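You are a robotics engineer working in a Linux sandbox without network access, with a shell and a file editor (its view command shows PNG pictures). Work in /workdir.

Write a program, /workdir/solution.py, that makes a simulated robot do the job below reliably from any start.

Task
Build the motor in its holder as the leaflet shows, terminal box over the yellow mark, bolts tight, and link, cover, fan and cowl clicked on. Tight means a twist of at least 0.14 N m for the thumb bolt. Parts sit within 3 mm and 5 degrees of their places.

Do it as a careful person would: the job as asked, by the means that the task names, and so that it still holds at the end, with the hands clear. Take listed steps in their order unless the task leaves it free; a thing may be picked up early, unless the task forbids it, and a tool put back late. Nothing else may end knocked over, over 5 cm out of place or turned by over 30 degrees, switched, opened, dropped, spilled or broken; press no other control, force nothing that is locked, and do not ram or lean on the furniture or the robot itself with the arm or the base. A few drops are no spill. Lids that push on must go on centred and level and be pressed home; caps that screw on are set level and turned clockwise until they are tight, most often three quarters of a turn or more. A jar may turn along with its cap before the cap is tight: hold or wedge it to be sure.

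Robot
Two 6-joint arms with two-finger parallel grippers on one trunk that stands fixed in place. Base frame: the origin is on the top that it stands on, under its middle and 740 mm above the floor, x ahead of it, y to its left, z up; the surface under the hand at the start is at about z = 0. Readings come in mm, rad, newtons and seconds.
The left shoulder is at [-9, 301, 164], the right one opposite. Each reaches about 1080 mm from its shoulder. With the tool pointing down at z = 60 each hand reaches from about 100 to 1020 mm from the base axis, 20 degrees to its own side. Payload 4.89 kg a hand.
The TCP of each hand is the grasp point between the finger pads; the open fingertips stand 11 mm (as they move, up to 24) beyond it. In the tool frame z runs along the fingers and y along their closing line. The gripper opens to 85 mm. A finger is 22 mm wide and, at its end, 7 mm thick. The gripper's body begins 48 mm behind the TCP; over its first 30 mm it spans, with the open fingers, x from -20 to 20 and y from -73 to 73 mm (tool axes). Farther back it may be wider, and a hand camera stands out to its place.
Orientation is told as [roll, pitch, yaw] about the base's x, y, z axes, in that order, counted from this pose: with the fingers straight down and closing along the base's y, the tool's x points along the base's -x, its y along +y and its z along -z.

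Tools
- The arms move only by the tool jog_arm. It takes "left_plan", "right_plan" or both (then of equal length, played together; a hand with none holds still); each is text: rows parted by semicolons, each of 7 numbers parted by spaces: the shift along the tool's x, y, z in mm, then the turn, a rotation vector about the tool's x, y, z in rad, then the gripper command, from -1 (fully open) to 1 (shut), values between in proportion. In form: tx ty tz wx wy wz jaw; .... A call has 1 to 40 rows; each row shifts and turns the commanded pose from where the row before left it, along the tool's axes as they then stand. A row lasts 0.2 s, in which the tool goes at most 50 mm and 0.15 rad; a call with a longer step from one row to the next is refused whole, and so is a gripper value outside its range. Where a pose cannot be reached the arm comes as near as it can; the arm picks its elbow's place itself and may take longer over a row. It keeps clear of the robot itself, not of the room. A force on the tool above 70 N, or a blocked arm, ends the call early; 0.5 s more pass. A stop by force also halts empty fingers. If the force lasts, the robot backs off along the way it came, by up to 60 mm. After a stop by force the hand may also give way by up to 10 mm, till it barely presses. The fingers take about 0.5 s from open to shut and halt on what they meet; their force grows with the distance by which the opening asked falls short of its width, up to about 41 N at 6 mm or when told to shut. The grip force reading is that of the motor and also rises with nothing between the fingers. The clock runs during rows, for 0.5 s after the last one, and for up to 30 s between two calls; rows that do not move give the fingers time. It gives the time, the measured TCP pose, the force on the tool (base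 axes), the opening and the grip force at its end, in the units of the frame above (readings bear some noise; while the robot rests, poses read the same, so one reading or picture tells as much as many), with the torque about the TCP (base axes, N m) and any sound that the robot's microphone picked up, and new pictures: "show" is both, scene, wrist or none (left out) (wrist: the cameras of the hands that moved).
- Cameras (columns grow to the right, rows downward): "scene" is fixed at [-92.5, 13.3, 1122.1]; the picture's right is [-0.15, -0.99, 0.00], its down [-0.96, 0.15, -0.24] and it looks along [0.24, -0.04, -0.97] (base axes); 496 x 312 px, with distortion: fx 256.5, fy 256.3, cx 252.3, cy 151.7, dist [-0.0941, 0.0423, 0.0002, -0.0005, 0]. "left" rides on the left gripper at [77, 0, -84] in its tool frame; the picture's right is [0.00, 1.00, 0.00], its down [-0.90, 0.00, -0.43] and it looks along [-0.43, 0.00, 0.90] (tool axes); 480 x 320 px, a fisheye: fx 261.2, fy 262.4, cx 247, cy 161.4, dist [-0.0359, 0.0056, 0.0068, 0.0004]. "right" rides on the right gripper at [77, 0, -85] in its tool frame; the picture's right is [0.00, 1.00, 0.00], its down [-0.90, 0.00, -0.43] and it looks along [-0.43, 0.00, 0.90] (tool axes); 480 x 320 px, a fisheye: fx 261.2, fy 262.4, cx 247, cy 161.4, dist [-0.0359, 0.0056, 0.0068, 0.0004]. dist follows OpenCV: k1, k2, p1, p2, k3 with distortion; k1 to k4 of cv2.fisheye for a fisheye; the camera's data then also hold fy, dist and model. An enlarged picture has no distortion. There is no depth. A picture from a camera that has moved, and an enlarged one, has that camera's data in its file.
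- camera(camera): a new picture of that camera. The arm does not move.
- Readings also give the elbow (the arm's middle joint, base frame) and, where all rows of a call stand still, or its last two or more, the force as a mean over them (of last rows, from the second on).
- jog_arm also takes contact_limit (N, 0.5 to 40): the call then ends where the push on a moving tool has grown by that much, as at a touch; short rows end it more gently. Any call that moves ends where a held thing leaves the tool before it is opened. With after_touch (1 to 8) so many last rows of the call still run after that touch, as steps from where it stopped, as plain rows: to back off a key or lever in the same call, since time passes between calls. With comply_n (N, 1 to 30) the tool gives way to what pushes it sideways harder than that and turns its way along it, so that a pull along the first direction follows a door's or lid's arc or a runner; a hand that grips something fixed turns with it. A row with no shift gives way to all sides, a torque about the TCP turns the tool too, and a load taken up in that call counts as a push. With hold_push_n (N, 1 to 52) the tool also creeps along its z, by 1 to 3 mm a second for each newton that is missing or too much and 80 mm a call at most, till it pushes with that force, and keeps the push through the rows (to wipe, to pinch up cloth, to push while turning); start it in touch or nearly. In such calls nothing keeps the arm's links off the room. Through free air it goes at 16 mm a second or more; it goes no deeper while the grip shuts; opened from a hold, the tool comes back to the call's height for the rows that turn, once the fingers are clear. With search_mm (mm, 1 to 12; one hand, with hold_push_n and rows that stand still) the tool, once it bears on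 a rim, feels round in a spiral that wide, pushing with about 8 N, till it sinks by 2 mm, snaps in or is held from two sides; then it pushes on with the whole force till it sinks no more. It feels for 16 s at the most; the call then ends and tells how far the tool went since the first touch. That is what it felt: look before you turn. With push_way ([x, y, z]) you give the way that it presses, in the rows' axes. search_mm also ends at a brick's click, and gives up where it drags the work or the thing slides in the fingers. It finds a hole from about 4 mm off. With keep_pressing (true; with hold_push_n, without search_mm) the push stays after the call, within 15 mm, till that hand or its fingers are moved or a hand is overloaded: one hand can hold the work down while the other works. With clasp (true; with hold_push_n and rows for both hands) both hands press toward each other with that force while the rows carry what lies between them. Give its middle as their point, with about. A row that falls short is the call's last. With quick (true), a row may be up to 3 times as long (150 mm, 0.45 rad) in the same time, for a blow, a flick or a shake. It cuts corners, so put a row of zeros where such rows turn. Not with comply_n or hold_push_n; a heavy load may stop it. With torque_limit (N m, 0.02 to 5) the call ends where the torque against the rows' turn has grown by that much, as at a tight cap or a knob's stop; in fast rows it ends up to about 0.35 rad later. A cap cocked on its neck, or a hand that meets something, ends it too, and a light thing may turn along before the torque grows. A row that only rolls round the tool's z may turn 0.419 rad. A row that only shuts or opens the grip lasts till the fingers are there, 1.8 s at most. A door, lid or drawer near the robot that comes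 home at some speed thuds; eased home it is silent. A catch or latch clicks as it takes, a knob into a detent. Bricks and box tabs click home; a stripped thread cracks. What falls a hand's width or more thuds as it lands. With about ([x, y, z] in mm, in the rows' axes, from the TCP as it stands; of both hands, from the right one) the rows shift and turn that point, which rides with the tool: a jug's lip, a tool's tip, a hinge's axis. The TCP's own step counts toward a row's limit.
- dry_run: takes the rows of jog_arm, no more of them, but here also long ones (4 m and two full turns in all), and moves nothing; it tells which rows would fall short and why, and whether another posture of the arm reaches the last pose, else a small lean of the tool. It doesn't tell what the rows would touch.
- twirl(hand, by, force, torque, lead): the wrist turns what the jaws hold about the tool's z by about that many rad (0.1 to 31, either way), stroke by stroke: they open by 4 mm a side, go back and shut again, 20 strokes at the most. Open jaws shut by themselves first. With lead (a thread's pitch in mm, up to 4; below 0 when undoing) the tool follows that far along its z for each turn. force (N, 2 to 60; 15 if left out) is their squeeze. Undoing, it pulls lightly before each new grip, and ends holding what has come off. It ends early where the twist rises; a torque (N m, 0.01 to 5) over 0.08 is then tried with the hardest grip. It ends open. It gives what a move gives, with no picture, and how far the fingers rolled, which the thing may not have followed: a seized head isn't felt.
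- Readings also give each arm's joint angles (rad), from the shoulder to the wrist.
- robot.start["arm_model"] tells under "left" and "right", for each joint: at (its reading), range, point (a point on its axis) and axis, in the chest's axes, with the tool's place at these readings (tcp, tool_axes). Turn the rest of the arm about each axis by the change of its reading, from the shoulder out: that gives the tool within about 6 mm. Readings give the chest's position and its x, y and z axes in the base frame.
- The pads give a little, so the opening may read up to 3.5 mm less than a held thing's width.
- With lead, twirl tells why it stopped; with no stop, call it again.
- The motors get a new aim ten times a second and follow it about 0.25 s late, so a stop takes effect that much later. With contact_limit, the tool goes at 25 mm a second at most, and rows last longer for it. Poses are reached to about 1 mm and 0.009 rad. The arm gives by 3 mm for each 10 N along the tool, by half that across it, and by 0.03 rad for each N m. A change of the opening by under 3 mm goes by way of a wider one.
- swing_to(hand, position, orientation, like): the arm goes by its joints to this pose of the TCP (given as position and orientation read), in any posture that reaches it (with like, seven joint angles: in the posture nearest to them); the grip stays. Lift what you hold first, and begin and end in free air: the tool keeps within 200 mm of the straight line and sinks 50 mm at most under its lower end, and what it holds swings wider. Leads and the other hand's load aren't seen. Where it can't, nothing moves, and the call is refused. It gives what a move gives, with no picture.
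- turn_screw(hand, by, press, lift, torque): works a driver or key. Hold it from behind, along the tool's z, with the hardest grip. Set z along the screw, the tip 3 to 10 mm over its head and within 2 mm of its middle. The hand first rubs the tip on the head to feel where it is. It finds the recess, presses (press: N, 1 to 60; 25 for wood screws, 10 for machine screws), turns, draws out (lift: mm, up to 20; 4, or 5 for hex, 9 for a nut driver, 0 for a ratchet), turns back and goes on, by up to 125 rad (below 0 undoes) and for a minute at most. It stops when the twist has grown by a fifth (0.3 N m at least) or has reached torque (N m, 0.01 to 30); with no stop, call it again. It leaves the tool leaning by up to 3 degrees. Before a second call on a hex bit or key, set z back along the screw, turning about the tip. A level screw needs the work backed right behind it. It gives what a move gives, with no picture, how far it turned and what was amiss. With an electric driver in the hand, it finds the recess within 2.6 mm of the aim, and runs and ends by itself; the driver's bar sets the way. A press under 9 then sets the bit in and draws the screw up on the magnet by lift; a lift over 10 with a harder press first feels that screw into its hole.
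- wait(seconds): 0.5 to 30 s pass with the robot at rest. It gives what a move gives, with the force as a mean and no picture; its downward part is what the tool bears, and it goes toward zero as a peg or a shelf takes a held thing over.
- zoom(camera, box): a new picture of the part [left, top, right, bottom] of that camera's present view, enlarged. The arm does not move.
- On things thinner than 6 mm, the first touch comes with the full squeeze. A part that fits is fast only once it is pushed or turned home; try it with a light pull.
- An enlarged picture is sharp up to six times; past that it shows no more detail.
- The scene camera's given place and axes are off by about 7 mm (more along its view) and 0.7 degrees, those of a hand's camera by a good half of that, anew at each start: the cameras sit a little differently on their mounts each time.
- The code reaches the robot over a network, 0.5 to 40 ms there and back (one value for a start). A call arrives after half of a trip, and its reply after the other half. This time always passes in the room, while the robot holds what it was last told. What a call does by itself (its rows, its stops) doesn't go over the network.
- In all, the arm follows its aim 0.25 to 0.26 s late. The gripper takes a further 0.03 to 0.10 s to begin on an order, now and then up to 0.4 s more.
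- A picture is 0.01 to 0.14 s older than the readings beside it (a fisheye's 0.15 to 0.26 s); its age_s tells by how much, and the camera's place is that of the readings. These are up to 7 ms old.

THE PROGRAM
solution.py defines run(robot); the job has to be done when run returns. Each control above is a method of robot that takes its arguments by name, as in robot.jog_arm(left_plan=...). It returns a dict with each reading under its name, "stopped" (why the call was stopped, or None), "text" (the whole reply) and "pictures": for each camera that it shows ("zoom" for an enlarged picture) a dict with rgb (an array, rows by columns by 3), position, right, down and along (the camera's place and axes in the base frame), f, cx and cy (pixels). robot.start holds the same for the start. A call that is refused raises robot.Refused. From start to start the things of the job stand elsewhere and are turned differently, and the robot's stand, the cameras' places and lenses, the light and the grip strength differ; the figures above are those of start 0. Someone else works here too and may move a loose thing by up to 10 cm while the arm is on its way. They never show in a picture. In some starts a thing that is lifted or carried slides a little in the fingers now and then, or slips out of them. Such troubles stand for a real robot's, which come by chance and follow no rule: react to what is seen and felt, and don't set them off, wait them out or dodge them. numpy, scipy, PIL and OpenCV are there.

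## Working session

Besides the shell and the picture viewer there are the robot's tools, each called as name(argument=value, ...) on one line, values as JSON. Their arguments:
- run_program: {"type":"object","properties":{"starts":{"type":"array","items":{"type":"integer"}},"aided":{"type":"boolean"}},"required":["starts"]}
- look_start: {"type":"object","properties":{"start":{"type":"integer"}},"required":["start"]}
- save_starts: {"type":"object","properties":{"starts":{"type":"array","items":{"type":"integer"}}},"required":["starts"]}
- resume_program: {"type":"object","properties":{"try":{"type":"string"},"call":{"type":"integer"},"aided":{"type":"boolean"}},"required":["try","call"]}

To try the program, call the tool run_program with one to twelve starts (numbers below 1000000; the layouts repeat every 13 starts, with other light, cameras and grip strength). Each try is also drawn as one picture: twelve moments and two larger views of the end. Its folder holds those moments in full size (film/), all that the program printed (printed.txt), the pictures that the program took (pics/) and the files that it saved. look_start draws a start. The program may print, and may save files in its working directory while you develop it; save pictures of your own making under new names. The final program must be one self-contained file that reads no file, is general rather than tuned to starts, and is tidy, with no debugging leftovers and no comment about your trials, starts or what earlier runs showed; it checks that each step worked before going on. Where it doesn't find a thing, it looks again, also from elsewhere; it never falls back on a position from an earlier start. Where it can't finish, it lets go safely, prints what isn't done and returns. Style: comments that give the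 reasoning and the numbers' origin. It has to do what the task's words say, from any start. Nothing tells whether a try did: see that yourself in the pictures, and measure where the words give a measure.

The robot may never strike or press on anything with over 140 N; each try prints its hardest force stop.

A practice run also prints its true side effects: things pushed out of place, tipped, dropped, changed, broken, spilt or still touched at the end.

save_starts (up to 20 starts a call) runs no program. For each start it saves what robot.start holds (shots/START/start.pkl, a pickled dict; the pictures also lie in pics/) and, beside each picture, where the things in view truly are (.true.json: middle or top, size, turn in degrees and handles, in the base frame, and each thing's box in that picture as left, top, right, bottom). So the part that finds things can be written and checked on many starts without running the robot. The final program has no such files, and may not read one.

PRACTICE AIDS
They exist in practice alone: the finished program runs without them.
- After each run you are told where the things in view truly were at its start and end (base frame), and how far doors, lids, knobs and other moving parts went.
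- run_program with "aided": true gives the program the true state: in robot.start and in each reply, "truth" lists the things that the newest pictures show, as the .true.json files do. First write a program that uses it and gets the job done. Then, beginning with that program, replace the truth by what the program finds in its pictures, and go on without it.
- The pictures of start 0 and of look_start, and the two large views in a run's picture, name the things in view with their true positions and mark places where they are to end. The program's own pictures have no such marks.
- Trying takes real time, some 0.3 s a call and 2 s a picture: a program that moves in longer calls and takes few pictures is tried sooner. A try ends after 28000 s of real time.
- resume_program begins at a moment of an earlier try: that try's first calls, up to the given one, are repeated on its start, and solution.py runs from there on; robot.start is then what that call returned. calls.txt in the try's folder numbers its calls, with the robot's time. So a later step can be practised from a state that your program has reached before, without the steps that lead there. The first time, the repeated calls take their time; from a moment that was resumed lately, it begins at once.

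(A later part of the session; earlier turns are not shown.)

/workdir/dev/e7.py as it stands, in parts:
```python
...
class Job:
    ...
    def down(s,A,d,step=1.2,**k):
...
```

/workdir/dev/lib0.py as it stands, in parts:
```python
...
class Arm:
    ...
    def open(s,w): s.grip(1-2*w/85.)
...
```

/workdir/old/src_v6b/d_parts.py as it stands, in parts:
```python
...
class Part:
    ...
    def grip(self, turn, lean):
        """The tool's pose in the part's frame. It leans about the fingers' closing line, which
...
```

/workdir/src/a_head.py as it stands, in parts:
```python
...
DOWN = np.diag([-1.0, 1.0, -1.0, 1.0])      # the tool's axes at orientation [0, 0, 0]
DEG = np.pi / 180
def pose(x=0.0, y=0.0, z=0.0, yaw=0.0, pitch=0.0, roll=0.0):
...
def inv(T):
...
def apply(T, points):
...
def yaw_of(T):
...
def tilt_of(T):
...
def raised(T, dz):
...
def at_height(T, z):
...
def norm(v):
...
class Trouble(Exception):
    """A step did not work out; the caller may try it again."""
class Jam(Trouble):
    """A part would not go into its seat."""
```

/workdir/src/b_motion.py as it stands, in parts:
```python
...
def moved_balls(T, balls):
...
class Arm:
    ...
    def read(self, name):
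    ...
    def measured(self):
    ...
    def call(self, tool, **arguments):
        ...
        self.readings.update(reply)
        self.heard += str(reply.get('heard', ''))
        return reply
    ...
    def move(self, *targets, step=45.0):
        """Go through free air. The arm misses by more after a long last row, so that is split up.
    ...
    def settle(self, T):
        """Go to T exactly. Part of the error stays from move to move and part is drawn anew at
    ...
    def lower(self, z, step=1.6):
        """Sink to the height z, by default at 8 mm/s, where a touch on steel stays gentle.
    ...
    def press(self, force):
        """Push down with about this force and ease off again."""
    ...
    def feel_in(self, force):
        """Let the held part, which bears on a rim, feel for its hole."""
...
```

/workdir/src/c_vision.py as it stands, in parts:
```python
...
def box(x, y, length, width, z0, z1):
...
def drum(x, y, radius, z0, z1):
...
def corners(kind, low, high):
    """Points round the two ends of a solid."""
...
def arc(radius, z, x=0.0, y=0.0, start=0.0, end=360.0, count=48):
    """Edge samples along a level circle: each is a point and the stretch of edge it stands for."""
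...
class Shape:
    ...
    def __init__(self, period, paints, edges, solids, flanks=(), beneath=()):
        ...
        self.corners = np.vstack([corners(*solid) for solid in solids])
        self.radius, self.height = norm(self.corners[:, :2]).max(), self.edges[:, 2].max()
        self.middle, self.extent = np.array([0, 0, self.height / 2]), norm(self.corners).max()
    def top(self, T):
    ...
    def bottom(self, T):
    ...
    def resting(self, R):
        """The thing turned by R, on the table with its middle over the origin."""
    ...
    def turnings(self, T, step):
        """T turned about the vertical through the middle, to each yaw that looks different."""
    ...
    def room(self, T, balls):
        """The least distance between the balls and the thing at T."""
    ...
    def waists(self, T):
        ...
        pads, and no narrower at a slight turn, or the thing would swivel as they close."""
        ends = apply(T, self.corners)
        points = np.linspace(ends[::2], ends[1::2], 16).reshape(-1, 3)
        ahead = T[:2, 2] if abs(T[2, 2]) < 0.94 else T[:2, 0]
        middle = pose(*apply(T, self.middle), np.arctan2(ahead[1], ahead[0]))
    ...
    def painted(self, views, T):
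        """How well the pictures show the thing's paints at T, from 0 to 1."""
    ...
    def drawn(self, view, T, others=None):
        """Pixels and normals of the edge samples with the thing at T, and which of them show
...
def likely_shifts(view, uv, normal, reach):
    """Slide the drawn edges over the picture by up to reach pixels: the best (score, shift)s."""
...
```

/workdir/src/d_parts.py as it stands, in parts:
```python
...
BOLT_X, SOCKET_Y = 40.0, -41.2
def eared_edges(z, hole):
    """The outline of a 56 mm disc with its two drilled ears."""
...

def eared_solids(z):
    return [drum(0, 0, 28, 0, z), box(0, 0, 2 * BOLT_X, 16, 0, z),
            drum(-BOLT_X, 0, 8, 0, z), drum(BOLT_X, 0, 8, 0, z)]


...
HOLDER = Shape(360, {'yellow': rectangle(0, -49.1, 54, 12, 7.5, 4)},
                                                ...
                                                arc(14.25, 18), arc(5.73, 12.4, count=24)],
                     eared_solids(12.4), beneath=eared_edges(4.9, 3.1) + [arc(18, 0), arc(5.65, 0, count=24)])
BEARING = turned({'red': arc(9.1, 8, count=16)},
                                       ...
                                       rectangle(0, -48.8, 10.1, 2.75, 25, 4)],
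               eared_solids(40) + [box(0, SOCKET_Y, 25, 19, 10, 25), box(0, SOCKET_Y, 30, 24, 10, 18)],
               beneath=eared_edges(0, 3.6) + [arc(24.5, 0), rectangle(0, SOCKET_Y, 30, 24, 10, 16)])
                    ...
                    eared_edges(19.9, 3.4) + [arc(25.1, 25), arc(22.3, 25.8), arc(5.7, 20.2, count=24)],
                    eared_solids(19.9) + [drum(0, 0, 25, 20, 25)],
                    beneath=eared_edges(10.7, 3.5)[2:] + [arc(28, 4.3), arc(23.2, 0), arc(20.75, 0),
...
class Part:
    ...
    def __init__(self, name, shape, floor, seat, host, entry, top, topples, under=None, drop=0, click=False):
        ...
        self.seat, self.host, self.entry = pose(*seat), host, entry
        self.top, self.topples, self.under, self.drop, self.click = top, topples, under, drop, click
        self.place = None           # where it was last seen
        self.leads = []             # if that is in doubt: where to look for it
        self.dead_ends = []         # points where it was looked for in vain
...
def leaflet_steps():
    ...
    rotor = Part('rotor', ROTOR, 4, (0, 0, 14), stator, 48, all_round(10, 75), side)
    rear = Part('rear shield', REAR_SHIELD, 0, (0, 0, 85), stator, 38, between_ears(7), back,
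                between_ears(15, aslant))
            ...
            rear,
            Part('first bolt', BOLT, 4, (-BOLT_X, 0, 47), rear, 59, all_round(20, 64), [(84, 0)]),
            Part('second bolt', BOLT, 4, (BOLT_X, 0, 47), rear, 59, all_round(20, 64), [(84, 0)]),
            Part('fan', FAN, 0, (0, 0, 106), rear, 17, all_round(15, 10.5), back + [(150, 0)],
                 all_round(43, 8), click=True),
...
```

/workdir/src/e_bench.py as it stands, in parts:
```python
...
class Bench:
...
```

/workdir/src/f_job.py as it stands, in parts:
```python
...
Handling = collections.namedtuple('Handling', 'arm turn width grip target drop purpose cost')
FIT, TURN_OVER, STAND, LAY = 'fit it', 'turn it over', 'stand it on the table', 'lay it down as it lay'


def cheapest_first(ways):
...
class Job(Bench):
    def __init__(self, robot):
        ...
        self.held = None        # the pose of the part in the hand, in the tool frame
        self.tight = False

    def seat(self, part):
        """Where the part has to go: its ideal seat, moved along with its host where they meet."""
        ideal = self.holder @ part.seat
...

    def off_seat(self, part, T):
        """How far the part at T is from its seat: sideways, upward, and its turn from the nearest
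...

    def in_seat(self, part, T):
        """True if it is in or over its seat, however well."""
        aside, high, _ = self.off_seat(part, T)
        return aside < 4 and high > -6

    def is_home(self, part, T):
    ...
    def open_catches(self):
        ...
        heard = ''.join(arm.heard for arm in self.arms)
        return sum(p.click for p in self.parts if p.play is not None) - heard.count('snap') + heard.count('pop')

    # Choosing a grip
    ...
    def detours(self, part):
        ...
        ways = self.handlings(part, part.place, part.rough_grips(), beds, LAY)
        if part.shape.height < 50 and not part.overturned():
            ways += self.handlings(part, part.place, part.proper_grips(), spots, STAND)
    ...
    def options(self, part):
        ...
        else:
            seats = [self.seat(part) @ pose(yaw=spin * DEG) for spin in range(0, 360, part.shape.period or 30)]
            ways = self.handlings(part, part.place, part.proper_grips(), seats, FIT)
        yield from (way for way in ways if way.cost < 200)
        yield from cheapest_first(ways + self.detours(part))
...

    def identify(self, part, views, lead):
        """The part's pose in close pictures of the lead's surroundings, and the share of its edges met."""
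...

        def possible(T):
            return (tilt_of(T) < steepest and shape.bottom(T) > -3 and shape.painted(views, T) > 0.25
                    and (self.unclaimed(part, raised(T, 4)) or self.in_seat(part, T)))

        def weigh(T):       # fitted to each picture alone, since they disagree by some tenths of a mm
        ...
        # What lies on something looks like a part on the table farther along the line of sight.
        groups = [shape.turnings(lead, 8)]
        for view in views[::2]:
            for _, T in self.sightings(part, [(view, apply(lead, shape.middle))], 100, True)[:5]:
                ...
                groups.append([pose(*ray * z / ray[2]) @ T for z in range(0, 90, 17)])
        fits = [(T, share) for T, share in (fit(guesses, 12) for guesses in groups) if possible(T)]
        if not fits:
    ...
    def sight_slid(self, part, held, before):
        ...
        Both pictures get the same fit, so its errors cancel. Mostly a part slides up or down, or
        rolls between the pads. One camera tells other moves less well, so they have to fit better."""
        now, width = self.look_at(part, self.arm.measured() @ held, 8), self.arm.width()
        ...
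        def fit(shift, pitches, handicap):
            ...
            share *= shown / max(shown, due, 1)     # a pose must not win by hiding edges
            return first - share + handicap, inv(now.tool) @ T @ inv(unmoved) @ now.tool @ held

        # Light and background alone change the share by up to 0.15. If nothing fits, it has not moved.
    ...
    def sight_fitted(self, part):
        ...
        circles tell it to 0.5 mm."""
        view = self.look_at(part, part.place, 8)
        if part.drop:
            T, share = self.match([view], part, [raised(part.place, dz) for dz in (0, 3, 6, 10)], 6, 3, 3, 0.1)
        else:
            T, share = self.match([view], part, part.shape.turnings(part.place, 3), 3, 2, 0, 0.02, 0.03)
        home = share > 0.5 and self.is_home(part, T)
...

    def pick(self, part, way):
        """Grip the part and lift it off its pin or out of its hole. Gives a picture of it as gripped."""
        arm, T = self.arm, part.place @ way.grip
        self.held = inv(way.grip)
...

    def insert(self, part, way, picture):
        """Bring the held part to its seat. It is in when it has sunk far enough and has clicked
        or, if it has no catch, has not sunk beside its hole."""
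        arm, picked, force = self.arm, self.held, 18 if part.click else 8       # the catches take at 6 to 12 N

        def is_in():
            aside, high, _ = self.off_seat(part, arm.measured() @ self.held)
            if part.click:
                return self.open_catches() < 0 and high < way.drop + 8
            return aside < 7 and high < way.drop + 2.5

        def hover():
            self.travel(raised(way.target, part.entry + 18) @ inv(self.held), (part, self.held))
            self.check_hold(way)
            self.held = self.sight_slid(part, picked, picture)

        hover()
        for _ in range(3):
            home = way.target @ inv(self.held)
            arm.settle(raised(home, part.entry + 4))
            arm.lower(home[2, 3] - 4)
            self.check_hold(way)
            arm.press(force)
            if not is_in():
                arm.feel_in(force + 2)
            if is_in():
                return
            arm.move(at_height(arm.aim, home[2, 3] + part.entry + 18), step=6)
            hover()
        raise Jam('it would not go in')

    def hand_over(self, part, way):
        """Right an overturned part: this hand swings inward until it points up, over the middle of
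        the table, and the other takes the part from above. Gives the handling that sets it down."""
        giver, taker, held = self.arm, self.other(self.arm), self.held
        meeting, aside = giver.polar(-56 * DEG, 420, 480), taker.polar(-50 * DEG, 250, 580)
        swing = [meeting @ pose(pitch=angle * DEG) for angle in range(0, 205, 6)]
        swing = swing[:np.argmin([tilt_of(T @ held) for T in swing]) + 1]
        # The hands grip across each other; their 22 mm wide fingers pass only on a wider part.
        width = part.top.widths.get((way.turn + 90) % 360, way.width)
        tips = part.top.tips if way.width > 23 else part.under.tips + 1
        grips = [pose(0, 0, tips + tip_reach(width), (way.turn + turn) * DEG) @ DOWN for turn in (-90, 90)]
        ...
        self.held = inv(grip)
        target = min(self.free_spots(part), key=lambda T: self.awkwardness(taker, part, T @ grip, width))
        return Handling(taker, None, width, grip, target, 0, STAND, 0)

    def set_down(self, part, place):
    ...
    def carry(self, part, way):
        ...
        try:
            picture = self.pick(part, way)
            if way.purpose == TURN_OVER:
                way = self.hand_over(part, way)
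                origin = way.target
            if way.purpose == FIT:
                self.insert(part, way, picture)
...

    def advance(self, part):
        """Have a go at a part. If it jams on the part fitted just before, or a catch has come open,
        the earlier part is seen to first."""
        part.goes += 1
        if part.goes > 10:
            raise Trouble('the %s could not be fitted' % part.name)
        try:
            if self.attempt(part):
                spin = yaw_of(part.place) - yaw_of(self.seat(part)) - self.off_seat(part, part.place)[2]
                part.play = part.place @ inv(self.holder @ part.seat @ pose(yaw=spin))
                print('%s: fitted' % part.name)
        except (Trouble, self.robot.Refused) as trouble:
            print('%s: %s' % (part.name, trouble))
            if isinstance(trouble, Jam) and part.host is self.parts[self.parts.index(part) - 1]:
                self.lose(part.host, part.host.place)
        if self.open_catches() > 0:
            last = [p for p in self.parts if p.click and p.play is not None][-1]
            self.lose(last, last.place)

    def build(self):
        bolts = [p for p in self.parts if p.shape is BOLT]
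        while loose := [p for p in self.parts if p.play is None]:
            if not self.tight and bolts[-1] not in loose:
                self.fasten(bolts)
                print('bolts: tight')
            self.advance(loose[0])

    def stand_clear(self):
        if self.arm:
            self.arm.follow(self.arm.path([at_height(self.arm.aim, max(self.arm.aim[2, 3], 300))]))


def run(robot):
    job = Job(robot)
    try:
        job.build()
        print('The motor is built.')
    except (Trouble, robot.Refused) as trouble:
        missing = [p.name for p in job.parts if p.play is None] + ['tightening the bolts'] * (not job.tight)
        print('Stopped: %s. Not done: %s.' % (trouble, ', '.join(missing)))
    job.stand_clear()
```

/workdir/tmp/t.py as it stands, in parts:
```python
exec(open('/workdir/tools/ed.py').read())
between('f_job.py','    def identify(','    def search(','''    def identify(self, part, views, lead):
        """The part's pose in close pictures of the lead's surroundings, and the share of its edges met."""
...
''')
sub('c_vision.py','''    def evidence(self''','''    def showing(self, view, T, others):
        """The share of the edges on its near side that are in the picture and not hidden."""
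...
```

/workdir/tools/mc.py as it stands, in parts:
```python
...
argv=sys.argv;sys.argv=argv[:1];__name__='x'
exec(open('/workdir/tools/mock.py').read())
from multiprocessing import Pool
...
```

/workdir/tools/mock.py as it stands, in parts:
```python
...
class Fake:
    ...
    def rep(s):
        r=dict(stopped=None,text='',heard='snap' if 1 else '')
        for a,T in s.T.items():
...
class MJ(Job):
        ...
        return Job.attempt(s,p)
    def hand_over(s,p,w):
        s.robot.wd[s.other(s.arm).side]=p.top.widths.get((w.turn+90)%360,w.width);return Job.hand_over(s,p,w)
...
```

```bash
cd /workdir && export OMP_NUM_THREADS=1 OPENBLAS_NUM_THREADS=1; python - <<'E'
exec(open('tools/ed.py').read())
sub('d_parts.py',
'''def eared_solids(z):
    return [drum(0, 0, 28, 0, z), box(0, 0, 2 * BOLT_X, 16, 0, z),
            drum(-BOLT_X, 0, 8, 0, z), drum(BOLT_X, 0, 8, 0, z)]
''','''def eared_solids(disc, ears, top):
    """That disc and its ears, each from its own height up to a common top."""
    return [drum(0, 0, 28, disc, top), box(0, 0, 2 * BOLT_X, 16, ears, top),
            drum(-BOLT_X, 0, 8, ears, top), drum(BOLT_X, 0, 8, ears, top)]
''',
'''                     eared_solids(12.4), beneath=eared_edges(4.9, 3.1) + [arc(18, 0), arc(5.65, 0, count=24)])''',
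'''                     eared_solids(4.9, 4.9, 12.4) + [drum(0, 0, 18, 0, 4.9)],
                     beneath=eared_edges(4.9, 3.1) + [arc(18, 0), arc(5.65, 0, count=24)])''',
'eared_solids(40) +','eared_solids(0, 0, 40) +',
'eared_solids(19.9) + [drum(0, 0, 25, 20, 25)],','eared_solids(4.3, 10.7, 19.9) + [drum(0, 0, 23.2, 0, 4.3), drum(0, 0, 25, 20, 25)],',
'between_ears(7), back','between_ears(9), back',
'''            Part('first bolt', BOLT, 4, (-BOLT_X, 0, 47), rear, 59, all_round(20, 64), [(84, 0)]),
            Part('second bolt', BOLT, 4, (BOLT_X, 0, 47), rear, 59, all_round(20, 64), [(84, 0)]),
''','''            *(Part(name, BOLT, 4, (x, 0, 47), rear, 59, all_round(20, 64), [(84, 0)] + back, all_round(6, 45))
              for name, x in (('first bolt', -BOLT_X), ('second bolt', BOLT_X))),
''',
'''        self.top, self.topples, self.under, self.drop, self.click = top, topples, under, drop, click
''','''        self.top, self.topples, self.under, self.drop, self.click = top, topples, under, drop, click
        self.stands = shape.height < 50     # the rotor and the bolts stand only in a hole
''')
sub('b_motion.py',"str(reply.get('heard', ''))","str(reply.get('heard') or '')")
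sub('f_job.py',
'''        self.tight = False

''','''        self.tight = False
        self.unmended = 0       # catches that came open and would not take again

''',
'''FIT, TURN_OVER, STAND, LAY = 'fit it', 'turn it over', 'stand it on the table', 'lay it down as it lay'
''','''FIT, TURN_OVER, STAND, LAY = 'fit it', 'turn it over', 'stand it on the table', 'lay it down as it lay'
SEAT_FORCE, CLICK_FORCE = 8, 18     # N; the catches take at 6 to 12
''',
'''    def off_seat(self, part, T):''','''    def seats(self, part):
        """The seat at each of the ways round that the part may sit in it."""
        return [self.seat(part) @ pose(yaw=spin * DEG) for spin in range(0, 360, part.shape.period or 30)]

    def off_seat(self, part, T):''',
'''    def in_seat(self, part, T):
        """True if it is in or over its seat, however well."""
        aside, high, _ = self.off_seat(part, T)
        return aside < 4 and high > -6
''','''    def in_seat(self, part, T, within=np.inf):
        """True if it is in its seat, however well, or over it by no more than this."""
        aside, high, _ = self.off_seat(part, T)
        return aside < 4 and -6 < high < within
''',
'''        return sum(p.click for p in self.parts if p.play is not None) - heard.count('snap') + heard.count('pop')
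''','''        fitted = sum(p.click for p in self.parts if p.play is not None)
        return fitted - heard.count('snap') + heard.count('pop') - self.unmended
''',
"if part.shape.height < 50 and not part.overturned():","if part.stands and not part.overturned():",
'''            seats = [self.seat(part) @ pose(yaw=spin * DEG) for spin in range(0, 360, part.shape.period or 30)]
            ways = self.handlings(part, part.place, part.proper_grips(), seats, FIT)
''','''            ways = self.handlings(part, part.place, part.proper_grips(), self.seats(part), FIT)
''',
'''            return first - share + handicap, inv(now.tool) @ T @ inv(unmoved) @ now.tool @ held
''','''            handicap += 0.02 * norm(apply(T - unmoved, part.shape.middle))
            return first - share + handicap, inv(now.tool) @ T @ inv(unmoved) @ now.tool @ held
''',
'''        rolls between the pads. One camera tells other moves less well, so they have to fit better."""''',
'''        rolls between the pads. One camera tells a roll or a long slide less well, so these have to fit better."""''',
'''    def pick(self, part, way):
        """Grip the part and lift it off its pin or out of its hole. Gives a picture of it as gripped."""
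''','''    def grip(self, part, way):
''',
'''        view = self.look_at(part, part.place, 8)
        arm.move(raised(arm.aim, 40), step=12)
        self.check_hold(way)
        return view
''','',
'''        target = min(self.free_spots(part), key=lambda T: self.awkwardness(taker, part, T @ grip, width))
        return Handling(taker, None, width, grip, target, 0, STAND, 0)
''','''        spot, seat = (min(places, key=lambda T: self.awkwardness(taker, part, T @ grip, width))
                      for places in (self.free_spots(part), self.seats(part)))
        target, purpose = (spot, STAND) if part.stands else (seat, FIT)
        return Handling(taker, None, width, grip, target, 0, purpose, 0), spot
''',
'''the table, and the other takes the part from above. Gives the handling that sets it down."""''',
'''the table, and the other takes the part from above. Gives the handling to go on with, and a free spot."""''',
'''            picture = self.pick(part, way)
            if way.purpose == TURN_OVER:
                way = self.hand_over(part, way)
                origin = way.target
''','''            self.grip(part, way)
            if part.click and self.in_seat(part, origin, 3):        # its catch may hold, and would lift the motor
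                self.arm.press(CLICK_FORCE)
                return
            picture = self.look_at(part, origin, 8)
            self.arm.move(raised(self.arm.aim, 40), step=12)        # off its pin or out of its hole
            self.check_hold(way)
            if way.purpose == TURN_OVER:
                way, origin = self.hand_over(part, way)
                picture = self.look_at(part, self.arm.measured() @ self.held, 8)
''')
between('f_job.py','    def insert(self','    def hand_over','''    def insert(self, part, way, picture):
        """Bring the held part to its seat, given a picture of it as gripped. It is in when it has sunk
        far enough and has clicked or, if it has no catch, has not sunk beside its hole."""
        arm, picked, sounds = self.arm, self.held, len(self.arm.heard)
        force = CLICK_FORCE if part.click else SEAT_FORCE

        def is_in():
            aside, high, _ = self.off_seat(part, arm.measured() @ self.held)
            if part.click:
                return 'snap' in arm.heard[sounds:] and high < way.drop + 8
            return aside < 7 and high < way.drop + 2.5

        def has_unlatched():        # the cover must not be clicked on over a loose link
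            return part.click and self.open_catches() > 0

        def hover():
            self.travel(raised(way.target, part.entry + 18) @ inv(self.held), (part, self.held))
            self.check_hold(way)
            self.held = self.sight_slid(part, picked, picture)

        hover()
        for _ in range(3):
            home = way.target @ inv(self.held)
            arm.settle(raised(home, part.entry + 4))
            arm.lower(home[2, 3] - 4)
            self.check_hold(way)
            if not has_unlatched():
                arm.press(force)
            if not is_in() and not has_unlatched():
                arm.feel_in(force + 2)
            if is_in():
                return
            arm.move(at_height(arm.aim, home[2, 3] + part.entry + 18), step=6)
            if has_unlatched():
                raise Trouble('it pushed another part out of its catch')
            hover()
        raise Jam('it would not go in')

''')
between('f_job.py','    def advance(self','    def stand_clear','''    def advance(self, part):
        """Have a go at a part. If it jams on the part fitted just before, that is seen to first."""
        part.goes += 1
        if part.goes > 10:
            raise Trouble('the %s could not be fitted' % part.name)
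        try:
            if self.attempt(part):
                spin = yaw_of(part.place) - yaw_of(self.seat(part)) - self.off_seat(part, part.place)[2]
                part.play = part.place @ inv(self.holder @ part.seat @ pose(yaw=spin))
                print('%s: fitted' % part.name)
        except (Trouble, self.robot.Refused) as trouble:
            print('%s: %s' % (part.name, trouble))
            if isinstance(trouble, Jam) and part.host is self.parts[self.parts.index(part) - 1]:
                self.lose(part.host, part.host.place)

    def mend_catches(self):
        """A part stays where it is when its catch lets go, and the sound does not tell which it was.
        So the outermost part on each host is pressed on again, until one snaps."""
        for part in {p.host: p for p in self.parts if p.click and p.play is not None}.values():
            if self.open_catches() > 0:
                print('a catch has come open: pressing the %s on again' % part.name)
                part.play = None
                self.advance(part)
        self.unmended += max(self.open_catches(), -self.unmended)

    def build(self):
        bolts = [p for p in self.parts if p.shape is BOLT]
        while loose := [p for p in self.parts if p.play is None]:
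            if self.tight or bolts[-1] in loose:
                self.advance(loose[0])
            else:
                self.fasten(bolts)
                print('bolts: tight')
            self.mend_catches()

    def undone(self):
        return (['fitting the ' + p.name for p in self.parts if p.play is None]
                + ['tightening the bolts'] * (not self.tight) + ['closing a catch that came open'] * self.unmended)

''')
between('f_job.py','def run(robot)',None,'''def run(robot):
    job = Job(robot)
    try:
        job.build()
    except (Trouble, robot.Refused) as trouble:
        print('Stopped: %s.' % trouble)
    job.stand_clear()
    print('Not done: %s.' % ', '.join(job.undone()) if job.undone() else 'The motor is built.')
''')
sub('/workdir/tools/mock.py',"heard='snap' if 1 else '')","heard=s.__dict__.pop('snd',None))",
'''    def hand_over(s,p,w):''','''    def insert(s,p,w,pic):
        if p.click:s.robot.snd='snap'
        return Job.insert(s,p,w,pic)
    def hand_over(s,p,w):''')
E
grep -n "pick" dev/hooks.py dev/drop.py tools/mock.py tools/mc.py | head; (timeout 500 python tools/mock.py 0 1 2 3 4 5 | cut -c1-330) & (REST=-1 timeout 550 python tools/mock.py 0 3 6 9 | cut -c1-700); wait
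```

```text
dev/hooks.py:14:    _pickle.dump(_ids,open('ids.pkl','wb'))
dev/hooks.py:26:    _pickle.dump(dict(n=views[0].n,ns=[v.n for v in views],why=why,part=part and part.name,shape=nm(shape),guesses=guesses,reach=reach,spread=spread,others=[(nm(s),P) for s,P in others],T=T,share=share,mount=views[0].mount,holder=job.holder),_fits);_fits.flush()
dev/drop.py:2:# ---- development only: let parts go in mid-air, to practise picking them up again ----
tools/mock.py:2:HOLD={s:max(out['holder'],key=lambda c:c[0])[1] for s,out,th,_ in pickle.load(open('/workdir/tmp/det.pkl','rb'))}
tools/mock.py:3:TH={s:th for s,out,th,_ in pickle.load(open('/workdir/tmp/det.pkl','rb'))}
tools/mock.py:8:        s.start=pickle.load(open(f'/workdir/shots/{l}/start.pkl','rb'));s.rows=0;s.lf=(999,0)
0 rows 1805 leaf 78@39 cpu 15 4/10 4/10 shiL:0/14 beaR:23/15 staR:0/0 linR*:55/0 linR:0/29 covR:0/21 rotR:0/37 sleR:20/56 beaR:33/37 shiR:0/16 bolR:0/9 bolR:0/9 fanL:0/21 cowL:0/7 []
1 rows 1720 leaf 85@47 cpu 11 4/10 4/10 shiL:0/14 beaR:23/15 staR:0/0 linR:0/29 covR:0/21 rotR:0/37 sleR:20/56 beaR:33/37 shiR:4/16 bolR:0/9 bolR:0/9 fanL:0/21 cowL:2/7 []
2 rows 1797 leaf 87@39 cpu 15 4/10 4/10 shiL:0/14 beaL:47/15 staL:0/0 linR*:86/0 linR:0/29 covR:0/21 rotR:0/37 sleR:20/56 beaR:33/37 shiR^12:2/5 bolR:0/9 bolR:0/9 fanL:0/21 cowL:0/7 []
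3 rows 1708 leaf 73@92 cpu 12 4/10 4/10 shiL:9/14 beaR:23/15 staR:0/0 linR:20/29 covR:0/21 rotR:0/37 sleR:20/56 beaR:33/37 shiL:0/16 bolL:0/9 bolL:0/9 fanL:0/21 cowL:0/7 []
4 rows 1696 leaf 71@92 cpu 13 4/10 4/10 shiL:13/14 beaR:23/15 staR:0/0 linR^12:0/32 covR:23/21 rotR:0/37 sleR:20/56 beaR:33/37 shiR^12:0/5 bolR:0/9 bolR:0/9 fanR:0/21 cowL:19/7 []
5 rows 1800 leaf 47@47 cpu 12 4/10 4/10 shiL:0/14 beaR:23/15 staR:0/0 linL:5/29 covR:30/21 rotR:0/37 sleR:20/56 beaR:33/37 shiL:0/16 bolL:0/9 bolL:0/9 fanL:0/21 cowL^12:13/2 []
0 rows 3781 leaf 57@26 cpu 24 4/10 4/10 shiL@^180:0/0 shiR:0/14 beaR:0/15 staR@^180:0/0 staL:0/0 linR@^180:54/57 linL:0/29 covR@^180:0/0 covL:0/21 rotL~^90:16/0 rotR^45:0/30 sleR^45:0/49 beaR:0/31 shiR@^180:0/0 shiL:0/16 bolL@^180:0/0 bolR@^180:0/0 fanL@^180:0/0 fanR:0/21 cowL@^180:0/0 cowR:0/7 []
3 rows 3764 leaf 73@26 cpu 24 4/10 4/10 shiL@^180:8/3 shiR:0/14 beaR:0/15 staR@^180:0/0 staL:0/0 linR@^180:0/0 linL:0/29 covR@^180:0/0 covL:0/21 rotL~^90:0/0 rotR^45:0/30 sleR^45:0/49 beaR:0/31 shiL@^180:0/0 shiR:0/16 bolR@^180:0/0 bolL@^180:0/0 fanR@^180:31/15 fanL:0/21 cowL@^180:0/0 cowR:0/7 []
6 rows 3850 leaf 101@378 cpu 25 4/10 4/10 shiL@^168:0/0 shiR:0/14 beaR:0/15 staR@^180:0/0 staL:0/0 linR@^180:0/0 linL:0/29 covR@^180:101/105 covL:0/21 rotL~^90:21/0 rotL^45:0/30 sleR^45:0/49 beaR:0/31 shiR@^168:0/0 shiL:0/16 bolL@^180:0/0 bolR@^180:0/0 fanL@^168:0/0 fanR:0/21 cowL@^180:0/0 cowR:0/7 []
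9 rows 3710 leaf 53@33 cpu 21 4/10 4/10 shiL@^180:0/0 shiR:27/14 beaR:26/15 staR@^180:0/0 staL:0/0 linR@^180:0/0 linL:0/29 covL@^180:0/0 covR:0/21 rotR~^90:0/0 rotR^45:0/30 sleR^45:0/49 beaR:0/31 shiR@^180:2/0 shiL:0/16 bolL@^180:0/0 bolR@^180:0/0 fanL@^180:0/0 fanR:0/21 cowL@^180:24/24 cowR:0/7 []
```

```bash
cd /workdir && export OMP_NUM_THREADS=1 OPENBLAS_NUM_THREADS=1; python - <<'E'
exec(open('tools/ed.py').read())
sub('f_job.py',"tips = part.top.tips if way.width > 23 else part.under.tips + 1","tips = part.top.tips if way.width > 23 else max(part.top.tips, part.under.tips + 1)")
E
grep -E "IDENT|INSPECT" runs/034_start40/out.txt | grep bolt | cut -c1-170 | head -12; python tools/idv.py 34:43:0 34:43:2
```

```text
  IDENT 4 #341 first bolt share 0.26 (array([ 309.5, -176.3,   17.9]), 84, array([-0.3, -0.9])) cpu 11
  IDENT 5 #353 first bolt share 0.77 (array([ 300.4, -204. ,   36.6]), 77, array([-1. , -0.1])) cpu 13
  INSPECT first bolt lead [ 272. -206.   42.] -> ([300.4, -204.0, 36.6], 77) true [([305.0, -99.0, 42.0], 0), ([300.0, -204.0, 36.0], 76)]
  IDENT 6 #384 first bolt share 0.72 (array([ 180.7, -122.1,    6.9]), 84, array([-1. ,  0.1])) cpu 16
  INSPECT first bolt lead [ 179. -130.   11.] -> ([180.7, -122.1, 6.9], 84) true [([305.0, -99.0, 42.0], 0), ([181.0, -122.0, 7.0], 84)]
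  IDENT 7 #435 second bolt share 0.41 (array([ 156.9, -124.3,    6.9]), 84, array([0.3, 0.9])) cpu 16
  IDENT 8 #447 second bolt share 0.39 (array([180.7, -68. ,   7.7]), 83, array([-0.5, -0.9])) cpu 17
  INSPECT second bolt lead [215. -34.  38.] -> False true [([167.0, -95.0, 38.0], 180), ([198.0, 61.0, 86.0], 0)]
  IDENT 9 #459 second bolt share 0.25 (array([235.3, -12.2,  10.1]), 107, array([ 0., -1.])) cpu 15
  INSPECT second bolt lead [305. -99.  42.] -> False true [([167.0, -95.0, 38.0], 180), ([198.0, 61.0, 86.0], 0)]
  IDENT 10 #486 second bolt share 0.35 (array([142.9, -79.9, -10.5]), 61, array([ 0.7, -0.5])) cpu 18
  IDENT 11 #498 second bolt share 0.32 (array([ 194.1, -109.9,   -1.6]), 79, array([-0.9,  0.5])) cpu 21
```

View /workdir/tmp/a.png

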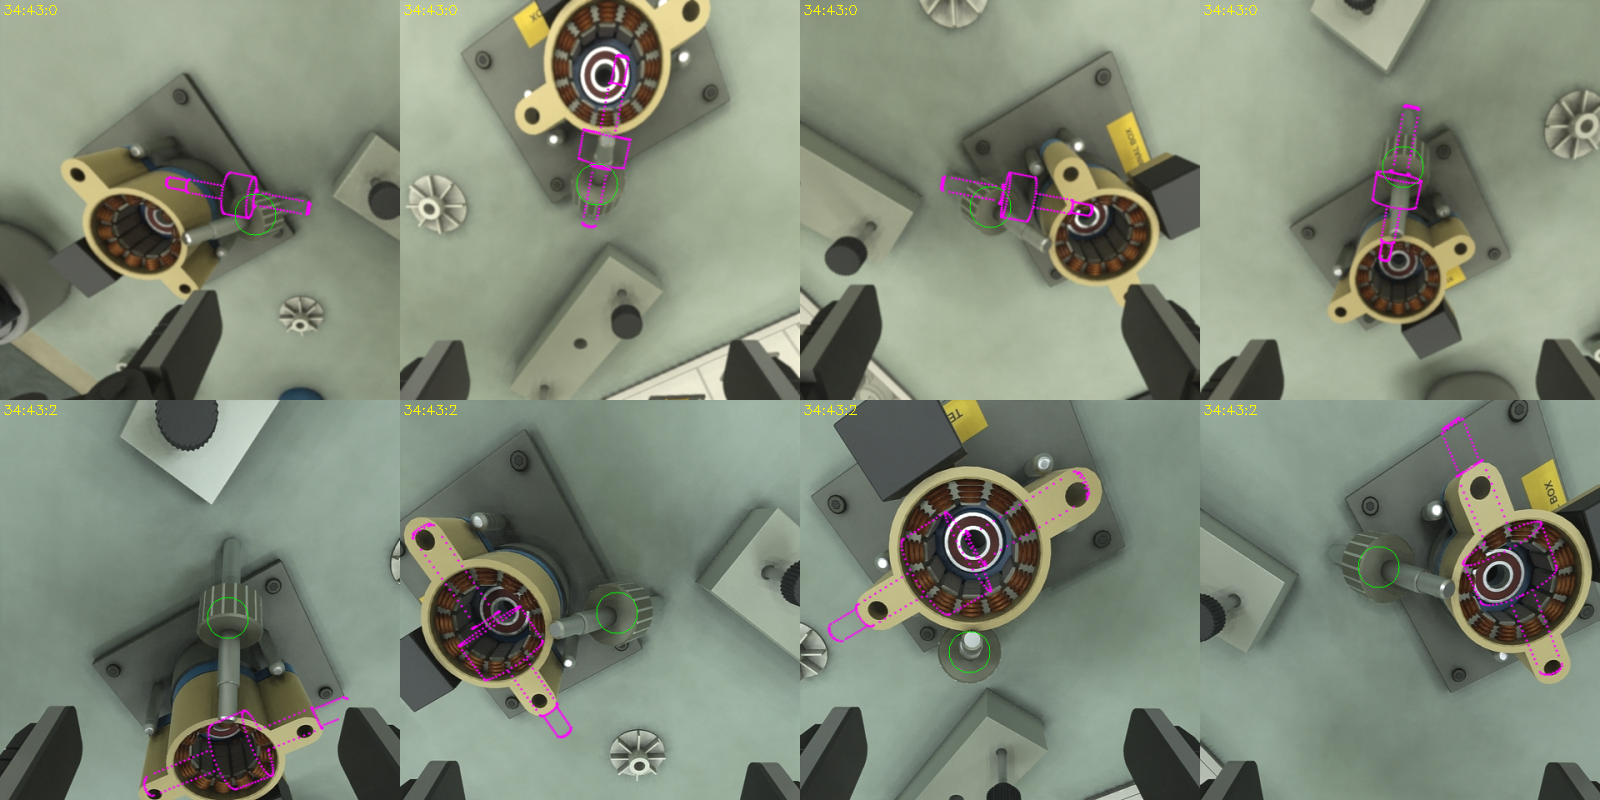

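```bash
cd /workdir && export OMP_NUM_THREADS=1 OPENBLAS_NUM_THREADS=1; cat > tmp/prop.py <<'E'
exec(open('/workdir/tools/scat.py').read())
def propped(self, part):
    balls=part.balls()
    ends=part.shape.corners; pts=np.linspace(ends[::2], ends[1::2], 8).reshape(-1, 3); balls=np.c_[pts,np.ones(len(pts))]
    for yaw, tilt in itertools.product(range(0, 360, 8), [*range(20, 75, 6),*range(160, 105, -6)]):
        rest = part.shape.resting(pose(pitch=-tilt * DEG))
        r=130
        while (room:=self.room(moved_balls(T:=self.holder @ pose(yaw=yaw * DEG) @ pose(r) @ raised(rest,1), balls), part))>0.5: r-=room+.5
        yield T
for i in map(int,sys.argv[1:]):
    J,d,vs=ident(34,43,i);p=J.parts[d['part']];c=np.array(d['truth']['centre'],float)
    yaw=np.arctan2(*(J.holder[:2,3]-c[:2])[::-1]);T0=pose(*c,yaw,33*DEG)@pose(*-p.shape.middle)
    T,sh=J.match(vs,p,[T0],4,4,4,.15,.15);print(i,'true',apply(T,p.shape.middle),round(tilt_of(T)/DEG),round(sh,2),[round(J.match([v],p,[T],1,1,.5,.02,.02)[1],2) for v in vs])
    t=time.process_time();G=[T for T in propped(J,p) if norm(apply(T-d['lead'],p.shape.middle)[:2])<100];t1=time.process_time()
    if G:
        T,sh=J.match(vs,p,G,5,5,5,.15,.15);print('   prop',len(G),apply(T,p.shape.middle),round(tilt_of(T)/DEG),round(sh,2),'cpu %.0f %.0f'%(t1-t,time.process_time()-t1))
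E
(timeout 500 python tmp/prop.py 0 2 3 &  timeout 500 python tmp/prop.py 10 12 15; wait); timeout 500 python tools/ids.py 34:40:7,34:40:8,34:40:10,34:40:11,34:40:5,34:40:6
```

```text
10 true [246.27 -60.81  46.35] 33 0.49 [np.float64(0.59), np.float64(0.56), np.float64(0.62), np.float64(0.54)]
   prop 336 [239.66 -64.02  55.18] 28 0.22 cpu 3 11
12 true [245.8  -61.23  47.04] 33 0.72 [np.float64(0.74), np.float64(0.77), np.float64(0.63), np.float64(0.73)]
   prop 337 [245.61 -61.67  47.74] 29 0.47 cpu 3 9
15 true [246.29 -58.12  44.55] 32 0.44 [np.float64(0.56), np.float64(0.0), np.float64(0.59), np.float64(0.52)]
   prop 216 [237.09 -86.11  62.18] 21 0.22 cpu 3 7
0 true [246.4  -61.52  47.27] 33 0.56 [np.float64(0.56), np.float64(0.57), np.float64(0.48), np.float64(0.64)]
   prop 396 [234.24 -65.07  60.86] 27 0.23 cpu 3 13
2 true [246.26 -61.39  47.25] 33 0.71 [np.float64(0.76), np.float64(0.72), np.float64(0.89), np.float64(0.74)]
   prop 382 [233.72 -65.29  53.95] 26 0.25 cpu 3 11
3 true [246.12 -61.14  47.33] 33 0.73 [np.float64(0.74), np.float64(0.75), np.float64(0.78), np.float64(0.71)]
   prop 440 [234.56 -62.42  60.28] 25 0.25 cpu 3 12
34:40:7 second bolt    TRUE  share 0.82 paint 0.96 tilt 179/180 bottom -0 err 0.6, true 78 away vis [1. 1. 1. 1.] sh [0.81 0.91 0.77 0.84]
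34:40:8 second bolt    TRUE  share 0.78 paint 1.00 tilt 180/180 bottom 0 err 0.8, true 31 away vis [1. 1. 1. 1.] sh [0.81 0.79 0.78 0.75]
34:40:10 second bolt    TRUE  share 0.82 paint 1.00 tilt 180/180 bottom 0 err 0.7, true 8 away vis [1. 1. 1. 1.] sh [0.84 0.89 0.78 0.81]
34:40:11 second bolt    TRUE  share 0.78 paint 1.00 tilt 180/180 bottom 0 err 0.8, true 28 away vis [1. 1. 1. 1.] sh [0.78 0.74 0.8  0.77]
34:40:5 first bolt     TRUE  share 0.77 paint 1.00 tilt  77/76 bottom 25 err 0.7, true 29 away vis [1. 1. 1. 1.] sh [0.77 0.75 0.8  0.78]
34:40:6 first bolt     TRUE  share 0.72 paint 1.00 tilt  84/84 bottom -0 err 0.4, true 8 away vis [1. 1. 1. 1.] sh [0.75 0.65 0.77 0.68]
```

```bash
cd /workdir && export OMP_NUM_THREADS=1 OPENBLAS_NUM_THREADS=1; cat > tmp/prop.py <<'E'
exec(open('/workdir/tools/scat.py').read())
def propped(self, part, yaw):
    ends=part.shape.corners; pts=np.linspace(ends[::2], ends[1::2], 8).reshape(-1, 3); balls=np.c_[pts,np.zeros(len(pts))]
    for tilt in [*range(20, 75, 4),*range(160, 105, -4)]:
        rest = part.shape.resting(pose(pitch=-tilt * DEG))
        r=130
        while (room:=self.room(moved_balls(T:=self.holder @ pose(yaw=yaw * DEG) @ pose(r) @ rest, balls), part))>0 and r>0: r-=room+1
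        yield T
for i in map(int,sys.argv[1:]):
    J,d,vs=ident(34,43,i);p=J.parts[d['part']];c=np.array(d['truth']['centre'],float)
    t=time.process_time();G=[T for y in range(0,360,6) for T in propped(J,p,y) if norm(apply(T-d['lead'],p.shape.middle)[:2])<100];t1=time.process_time()
    yaw=np.arctan2(*(J.holder[:2,3]-c[:2])[::-1]);T0=pose(*c,yaw,33*DEG)@pose(*-p.shape.middle)
    T0,sh=J.match(vs,p,[T0],4,4,4,.15,.15);E=[[0,0,0],[0,0,108]]
    err=np.array([norm(apply(T-T0,E)).max() for T in G]);O=J.things(p)
    def sc(T):
        o=[]
        for v in vs:
            uv,n,s=p.shape.drawn(v,T,O);o.append(likely_shifts(v,uv[s],n[s],8)[0][0]*s.sum())
        return np.sum(o)
    S=np.array([sc(T) for T in G]);k=np.argsort(-S)
    print(i,len(G),'min err',np.sort(err)[:4],'ranks',[int(np.where(k==j)[0][0]) for j in np.argsort(err)[:4]],'true score %.0f'%sc(T0),S[k[:5]],S[np.argsort(err)[:4]],'cpu %.0f %.0f'%(t1-t,time.process_time()-t1))
    print('   fits from nearest',[round(J.match(vs,p,[G[j]],3,3,3,.15,.15)[1],2) for j in np.argsort(err)[:6]])
E
(timeout 500 python tmp/prop.py 0 2 3 &  timeout 500 python tmp/prop.py 10 12 15; wait) | sed 's/np.float64//g'
```

```text
10 643 min err [12.52 15.44 16.03 17.76] ranks [0, 1, 3, 14] true score 348 [233.3  182.29 181.21 169.05 166.82] [233.3  182.29 169.05 149.87] cpu 6 18
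   fits from nearest [(0.25), (0.23), (0.21), (0.17), (0.18), (0.22)]
12 648 min err [11.36 14.27 14.9  16.87] ranks [2, 0, 1, 8] true score 354 [193.98 179.05 172.7  166.88 161.33] [172.7  193.98 179.05 156.78] cpu 6 18
   fits from nearest [(0.28), (0.32), (0.27), (0.25), (0.24), (0.22)]
15 402 min err [34.57 34.73 34.94 34.96] ranks [74, 80, 12, 59] true score 149 [161.5  160.72 159.46 154.96 138.8 ] [109.87 108.45 127.94 113.05] cpu 6 11
   fits from nearest [(0.2), (0.22), (0.24), (0.26), (0.21), (0.21)]
0 763 min err [11.68 14.89 15.53 16.39] ranks [3, 0, 1, 7] true score 332 [198.34 178.35 173.45 172.75 168.17] [172.75 198.34 178.35 153.78] cpu 6 21
   fits from nearest [(0.22), (0.24), (0.22), (0.19), (0.24), (0.16)]
2 725 min err [11.61 14.8  15.45 16.7 ] ranks [0, 1, 2, 7] true score 394 [163.74 153.97 153.43 149.71 149.42] [163.74 153.97 153.43 130.25] cpu 6 19
   fits from nearest [(0.28), (0.26), (0.27), (0.21), (0.27), (0.25)]
3 867 min err [11.67 14.62 15.24 16.69] ranks [4, 1, 0, 7] true score 365 [173.82 168.87 155.37 153.62 145.42] [145.42 168.87 173.82 143.94] cpu 6 23
   fits from nearest [(0.29), (0.29), (0.26), (0.24), (0.24), (0.22)]
```

```bash
cd /workdir && export OMP_NUM_THREADS=1 OPENBLAS_NUM_THREADS=1; python - <<'E'
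exec(open('tools/ed.py').read())
sub('c_vision.py','''        self.radius, self.height =''','''        self.surface = np.linspace(self.corners[::2], self.corners[1::2], 16).reshape(-1, 3)
        self.radius, self.height =''',
'''        ends = apply(T, self.corners)
        points = np.linspace(ends[::2], ends[1::2], 16).reshape(-1, 3)
''','''        points = apply(T, self.surface)
''')
sub('f_job.py','''    def identify(self, part, views, lead):''','''    def proppings(self, part, lead):
        """The poses near the lead in which the part leans on the motor with one end on the table."""
        motor = [(HOLDER, self.holder)] + [(p.shape, p.place) for p in self.parts if p.play is not None]
        points = np.pad(part.shape.surface[::3], ((0, 0), (0, 1)))
        for yaw, tilt in itertools.product(range(0, 360, 6), range(20, 161, 4)):
            outward = self.holder @ pose(yaw=yaw * DEG)
            T, room = outward @ pose(130) @ part.shape.resting(pose(pitch=-tilt * DEG)), 1
            while room > 0:
                T = pose(*-(room + 1) * outward[:3, 0]) @ T
                room = min(shape.room(at, moved_balls(T, points)) for shape, at in motor)
            if norm(apply(T - lead, part.shape.middle)[:2]) < 80:
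                yield T

    def identify(self, part, views, lead):''',
'''        groups = [shape.turnings(lead, 8)]
''','''        groups = [shape.turnings(lead, 8), [] if part.stands else list(self.proppings(part, lead))]
''',
"(fit(guesses, 12) for guesses in groups) if possible(T)]","(fit(guesses, 12) for guesses in groups if guesses) if possible(T)]")
E
time timeout 550 python tools/ids.py 34:43:0,34:43:2,34:43:3,34:43:10,34:43:12,34:43:15,34:40:8,34:40:6
```

```text
34:43:0 rotor          TRUE  share 0.61 paint 1.00 tilt  32/33 bottom -0 err 1.0, true 5 away vis [1. 1. 1. 1.] sh [0.6  0.61 0.46 0.63]
34:43:2 rotor          TRUE  share 0.76 paint 1.00 tilt  33/33 bottom 0 err 0.7, true 17 away vis [1.  1.  0.9 1. ] sh [0.78 0.73 0.89 0.74]
34:43:3 rotor          TRUE  share 0.72 paint 1.00 tilt  33/33 bottom 0 err 0.7, true 54 away vis [1.  1.  0.9 1. ] sh [0.73 0.76 0.71 0.7 ]
34:43:10 rotor          TRUE  share 0.58 paint 1.00 tilt  33/33 bottom 0 err 0.4, true 92 away vis [1. 1. 1. 1.] sh [0.59 0.57 0.66 0.54]
34:43:12 rotor          TRUE  share 0.73 paint 1.00 tilt  33/33 bottom 0 err 0.8, true 43 away vis [1. 1. 1. 1.] sh [0.75 0.74 0.64 0.71]
34:43:15 rotor          false share 0.26 paint 1.00 tilt 100/33 bottom 33 err 73.1, true 119 away vis [0.9 0.9 0.9 0.9] sh [0.14 0.36 0.38 0.16]
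34:40:8 second bolt    TRUE  share 0.78 paint 1.00 tilt 180/180 bottom 0 err 0.8, true 31 away vis [1. 1. 1. 1.] sh [0.81 0.79 0.78 0.75]
34:40:6 first bolt     TRUE  share 0.72 paint 1.00 tilt  84/84 bottom -0 err 0.4, true 8 away vis [1. 1. 1. 1.] sh [0.75 0.65 0.77 0.68]
real	2m58.894s
user	5m53.416s
sys	0m0.719s
```

```bash
cd /workdir && export OMP_NUM_THREADS=1 OPENBLAS_NUM_THREADS=1; python - <<'E'
exec(open('tools/ed.py').read())
sub('f_job.py','''        groups = [shape.turnings(lead, 8), [] if part.stands else list(self.proppings(part, lead))]
''','''        groups = [shape.turnings(lead, 8)]
''',
'''        fits = [(T, share) for T, share in (fit(guesses, 12) for guesses in groups if guesses) if possible(T)]
''','''        fits = possible_fits(groups)
        if not part.stands and all(share < 0.55 for _, share in fits):
            fits += possible_fits([list(self.proppings(part, lead))])
''',
'''        def possible(T):
            return (tilt_of(T) < steepest and shape.bottom(T) > -3 and shape.painted(views, T) > 0.25
                    and (self.unclaimed(part, raised(T, 4)) or self.in_seat(part, T)))
''','''        def possible_fits(groups):
            return [(T, share) for T, share in (fit(guesses, 12) for guesses in groups if guesses)
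                    if tilt_of(T) < steepest and shape.bottom(T) > -3 and shape.painted(views, T) > 0.25
                    and (self.unclaimed(part, raised(T, 4)) or self.in_seat(part, T))]
''')
E
cat > tools/sl.py <<'E'
exec(open('/workdir/tools/common.py').read())
for run in map(int,sys.argv[1:]):
  for s in starts(run):
    F=[f for f in fits(run,s) if f['why']=='sight_loose']
    if not any(f['share']<0.55 for f in F):continue
    L=load(run,s)
    for f in F:
        if f['share']<0.55:
            t=ftruth(L,f);sh=globals()[f['shape']];m=sh.middle+[0,-12.5*(sh is STATOR),0]
            print('%d:%d#%d'%(run,s,f['n']),f['part'],'%.2f'%f['share'],'lean %.0f'%(tilt_of(fview(L,f).tool@DOWN)/DEG),'tilt %.0f'%(tilt_of(f['T'])/DEG),t and 'guess err %.0f fit err %.0f tilt %d'%(norm(apply(f['guesses'][0],m)-t['centre']),norm(apply(f['T'],m)-t['centre']),t['tilt']))
E
python tools/sl.py 32 33 34
```

```text
32:47#196 rotor 0.54 lean 0 tilt 0 guess err 0 fit err 0 tilt 0
33:30#161 first bearing 0.29 lean 1 tilt 1 guess err 2 fit err 0 tilt 24
33:30#385 second bearing 0.41 lean 12 tilt 0 guess err 2 fit err 1 tilt 24
33:41#114 link 0.01 lean 12 tilt 0 guess err 100 fit err 103 tilt 0
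33:42#163 rotor 0.50 lean 0 tilt 0 guess err 0 fit err 0 tilt 0
33:44#325 cover 0.37 lean 4 tilt 4 guess err 67 fit err 66 tilt 90
34:26#319 cover 0.11 lean 0 tilt 0 guess err 56 fit err 43 tilt 0
34:26#374 cover 0.52 lean 45 tilt 1 guess err 1 fit err 1 tilt 0
34:29#597 fan 0.23 lean 0 tilt 0 guess err 25 fit err 12 tilt 0
34:30#195 rotor 0.55 lean 0 tilt 0 guess err 1 fit err 0 tilt 0
34:35#357 rear shield 0.39 lean 4 tilt 12 guess err 3 fit err 3 tilt 11
34:35#388 rear shield 0.44 lean 18 tilt 13 guess err 2 fit err 3 tilt 11
34:35#423 cover 0.52 lean 0 tilt 1 guess err 1 fit err 1 tilt 0
34:40#1035 second bolt 0.26 lean 20 tilt 85 guess err 101 fit err 111 tilt 180
34:41#354 sleeve 0.40 lean 45 tilt 90 guess err 1 fit err 3 tilt 90
34:41#580 sleeve 0.54 lean 0 tilt 90 guess err 1 fit err 2 tilt 90
34:41#611 sleeve 0.52 lean 44 tilt 89 guess err 1 fit err 2 tilt 90
34:42#197 rotor 0.50 lean 0 tilt 0 guess err 1 fit err 1 tilt 0
34:43#581 rotor 0.30 lean 0 tilt 90 guess err 205 fit err 199 tilt 33
34:43#648 rotor 0.27 lean 0 tilt 107 guess err 65 fit err 70 tilt 33
34:45#188 rotor 0.54 lean 0 tilt 0 guess err 1 fit err 1 tilt 0
34:45#218 rotor 0.34 lean 0 tilt 97 guess err 174 fit err 175 tilt 90
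34:45#278 rotor 0.52 lean 45 tilt 90 guess err 1 fit err 0 tilt 90
34:45#606 fan 0.02 lean 0 tilt 0 guess err 83 fit err 65 tilt 0
```

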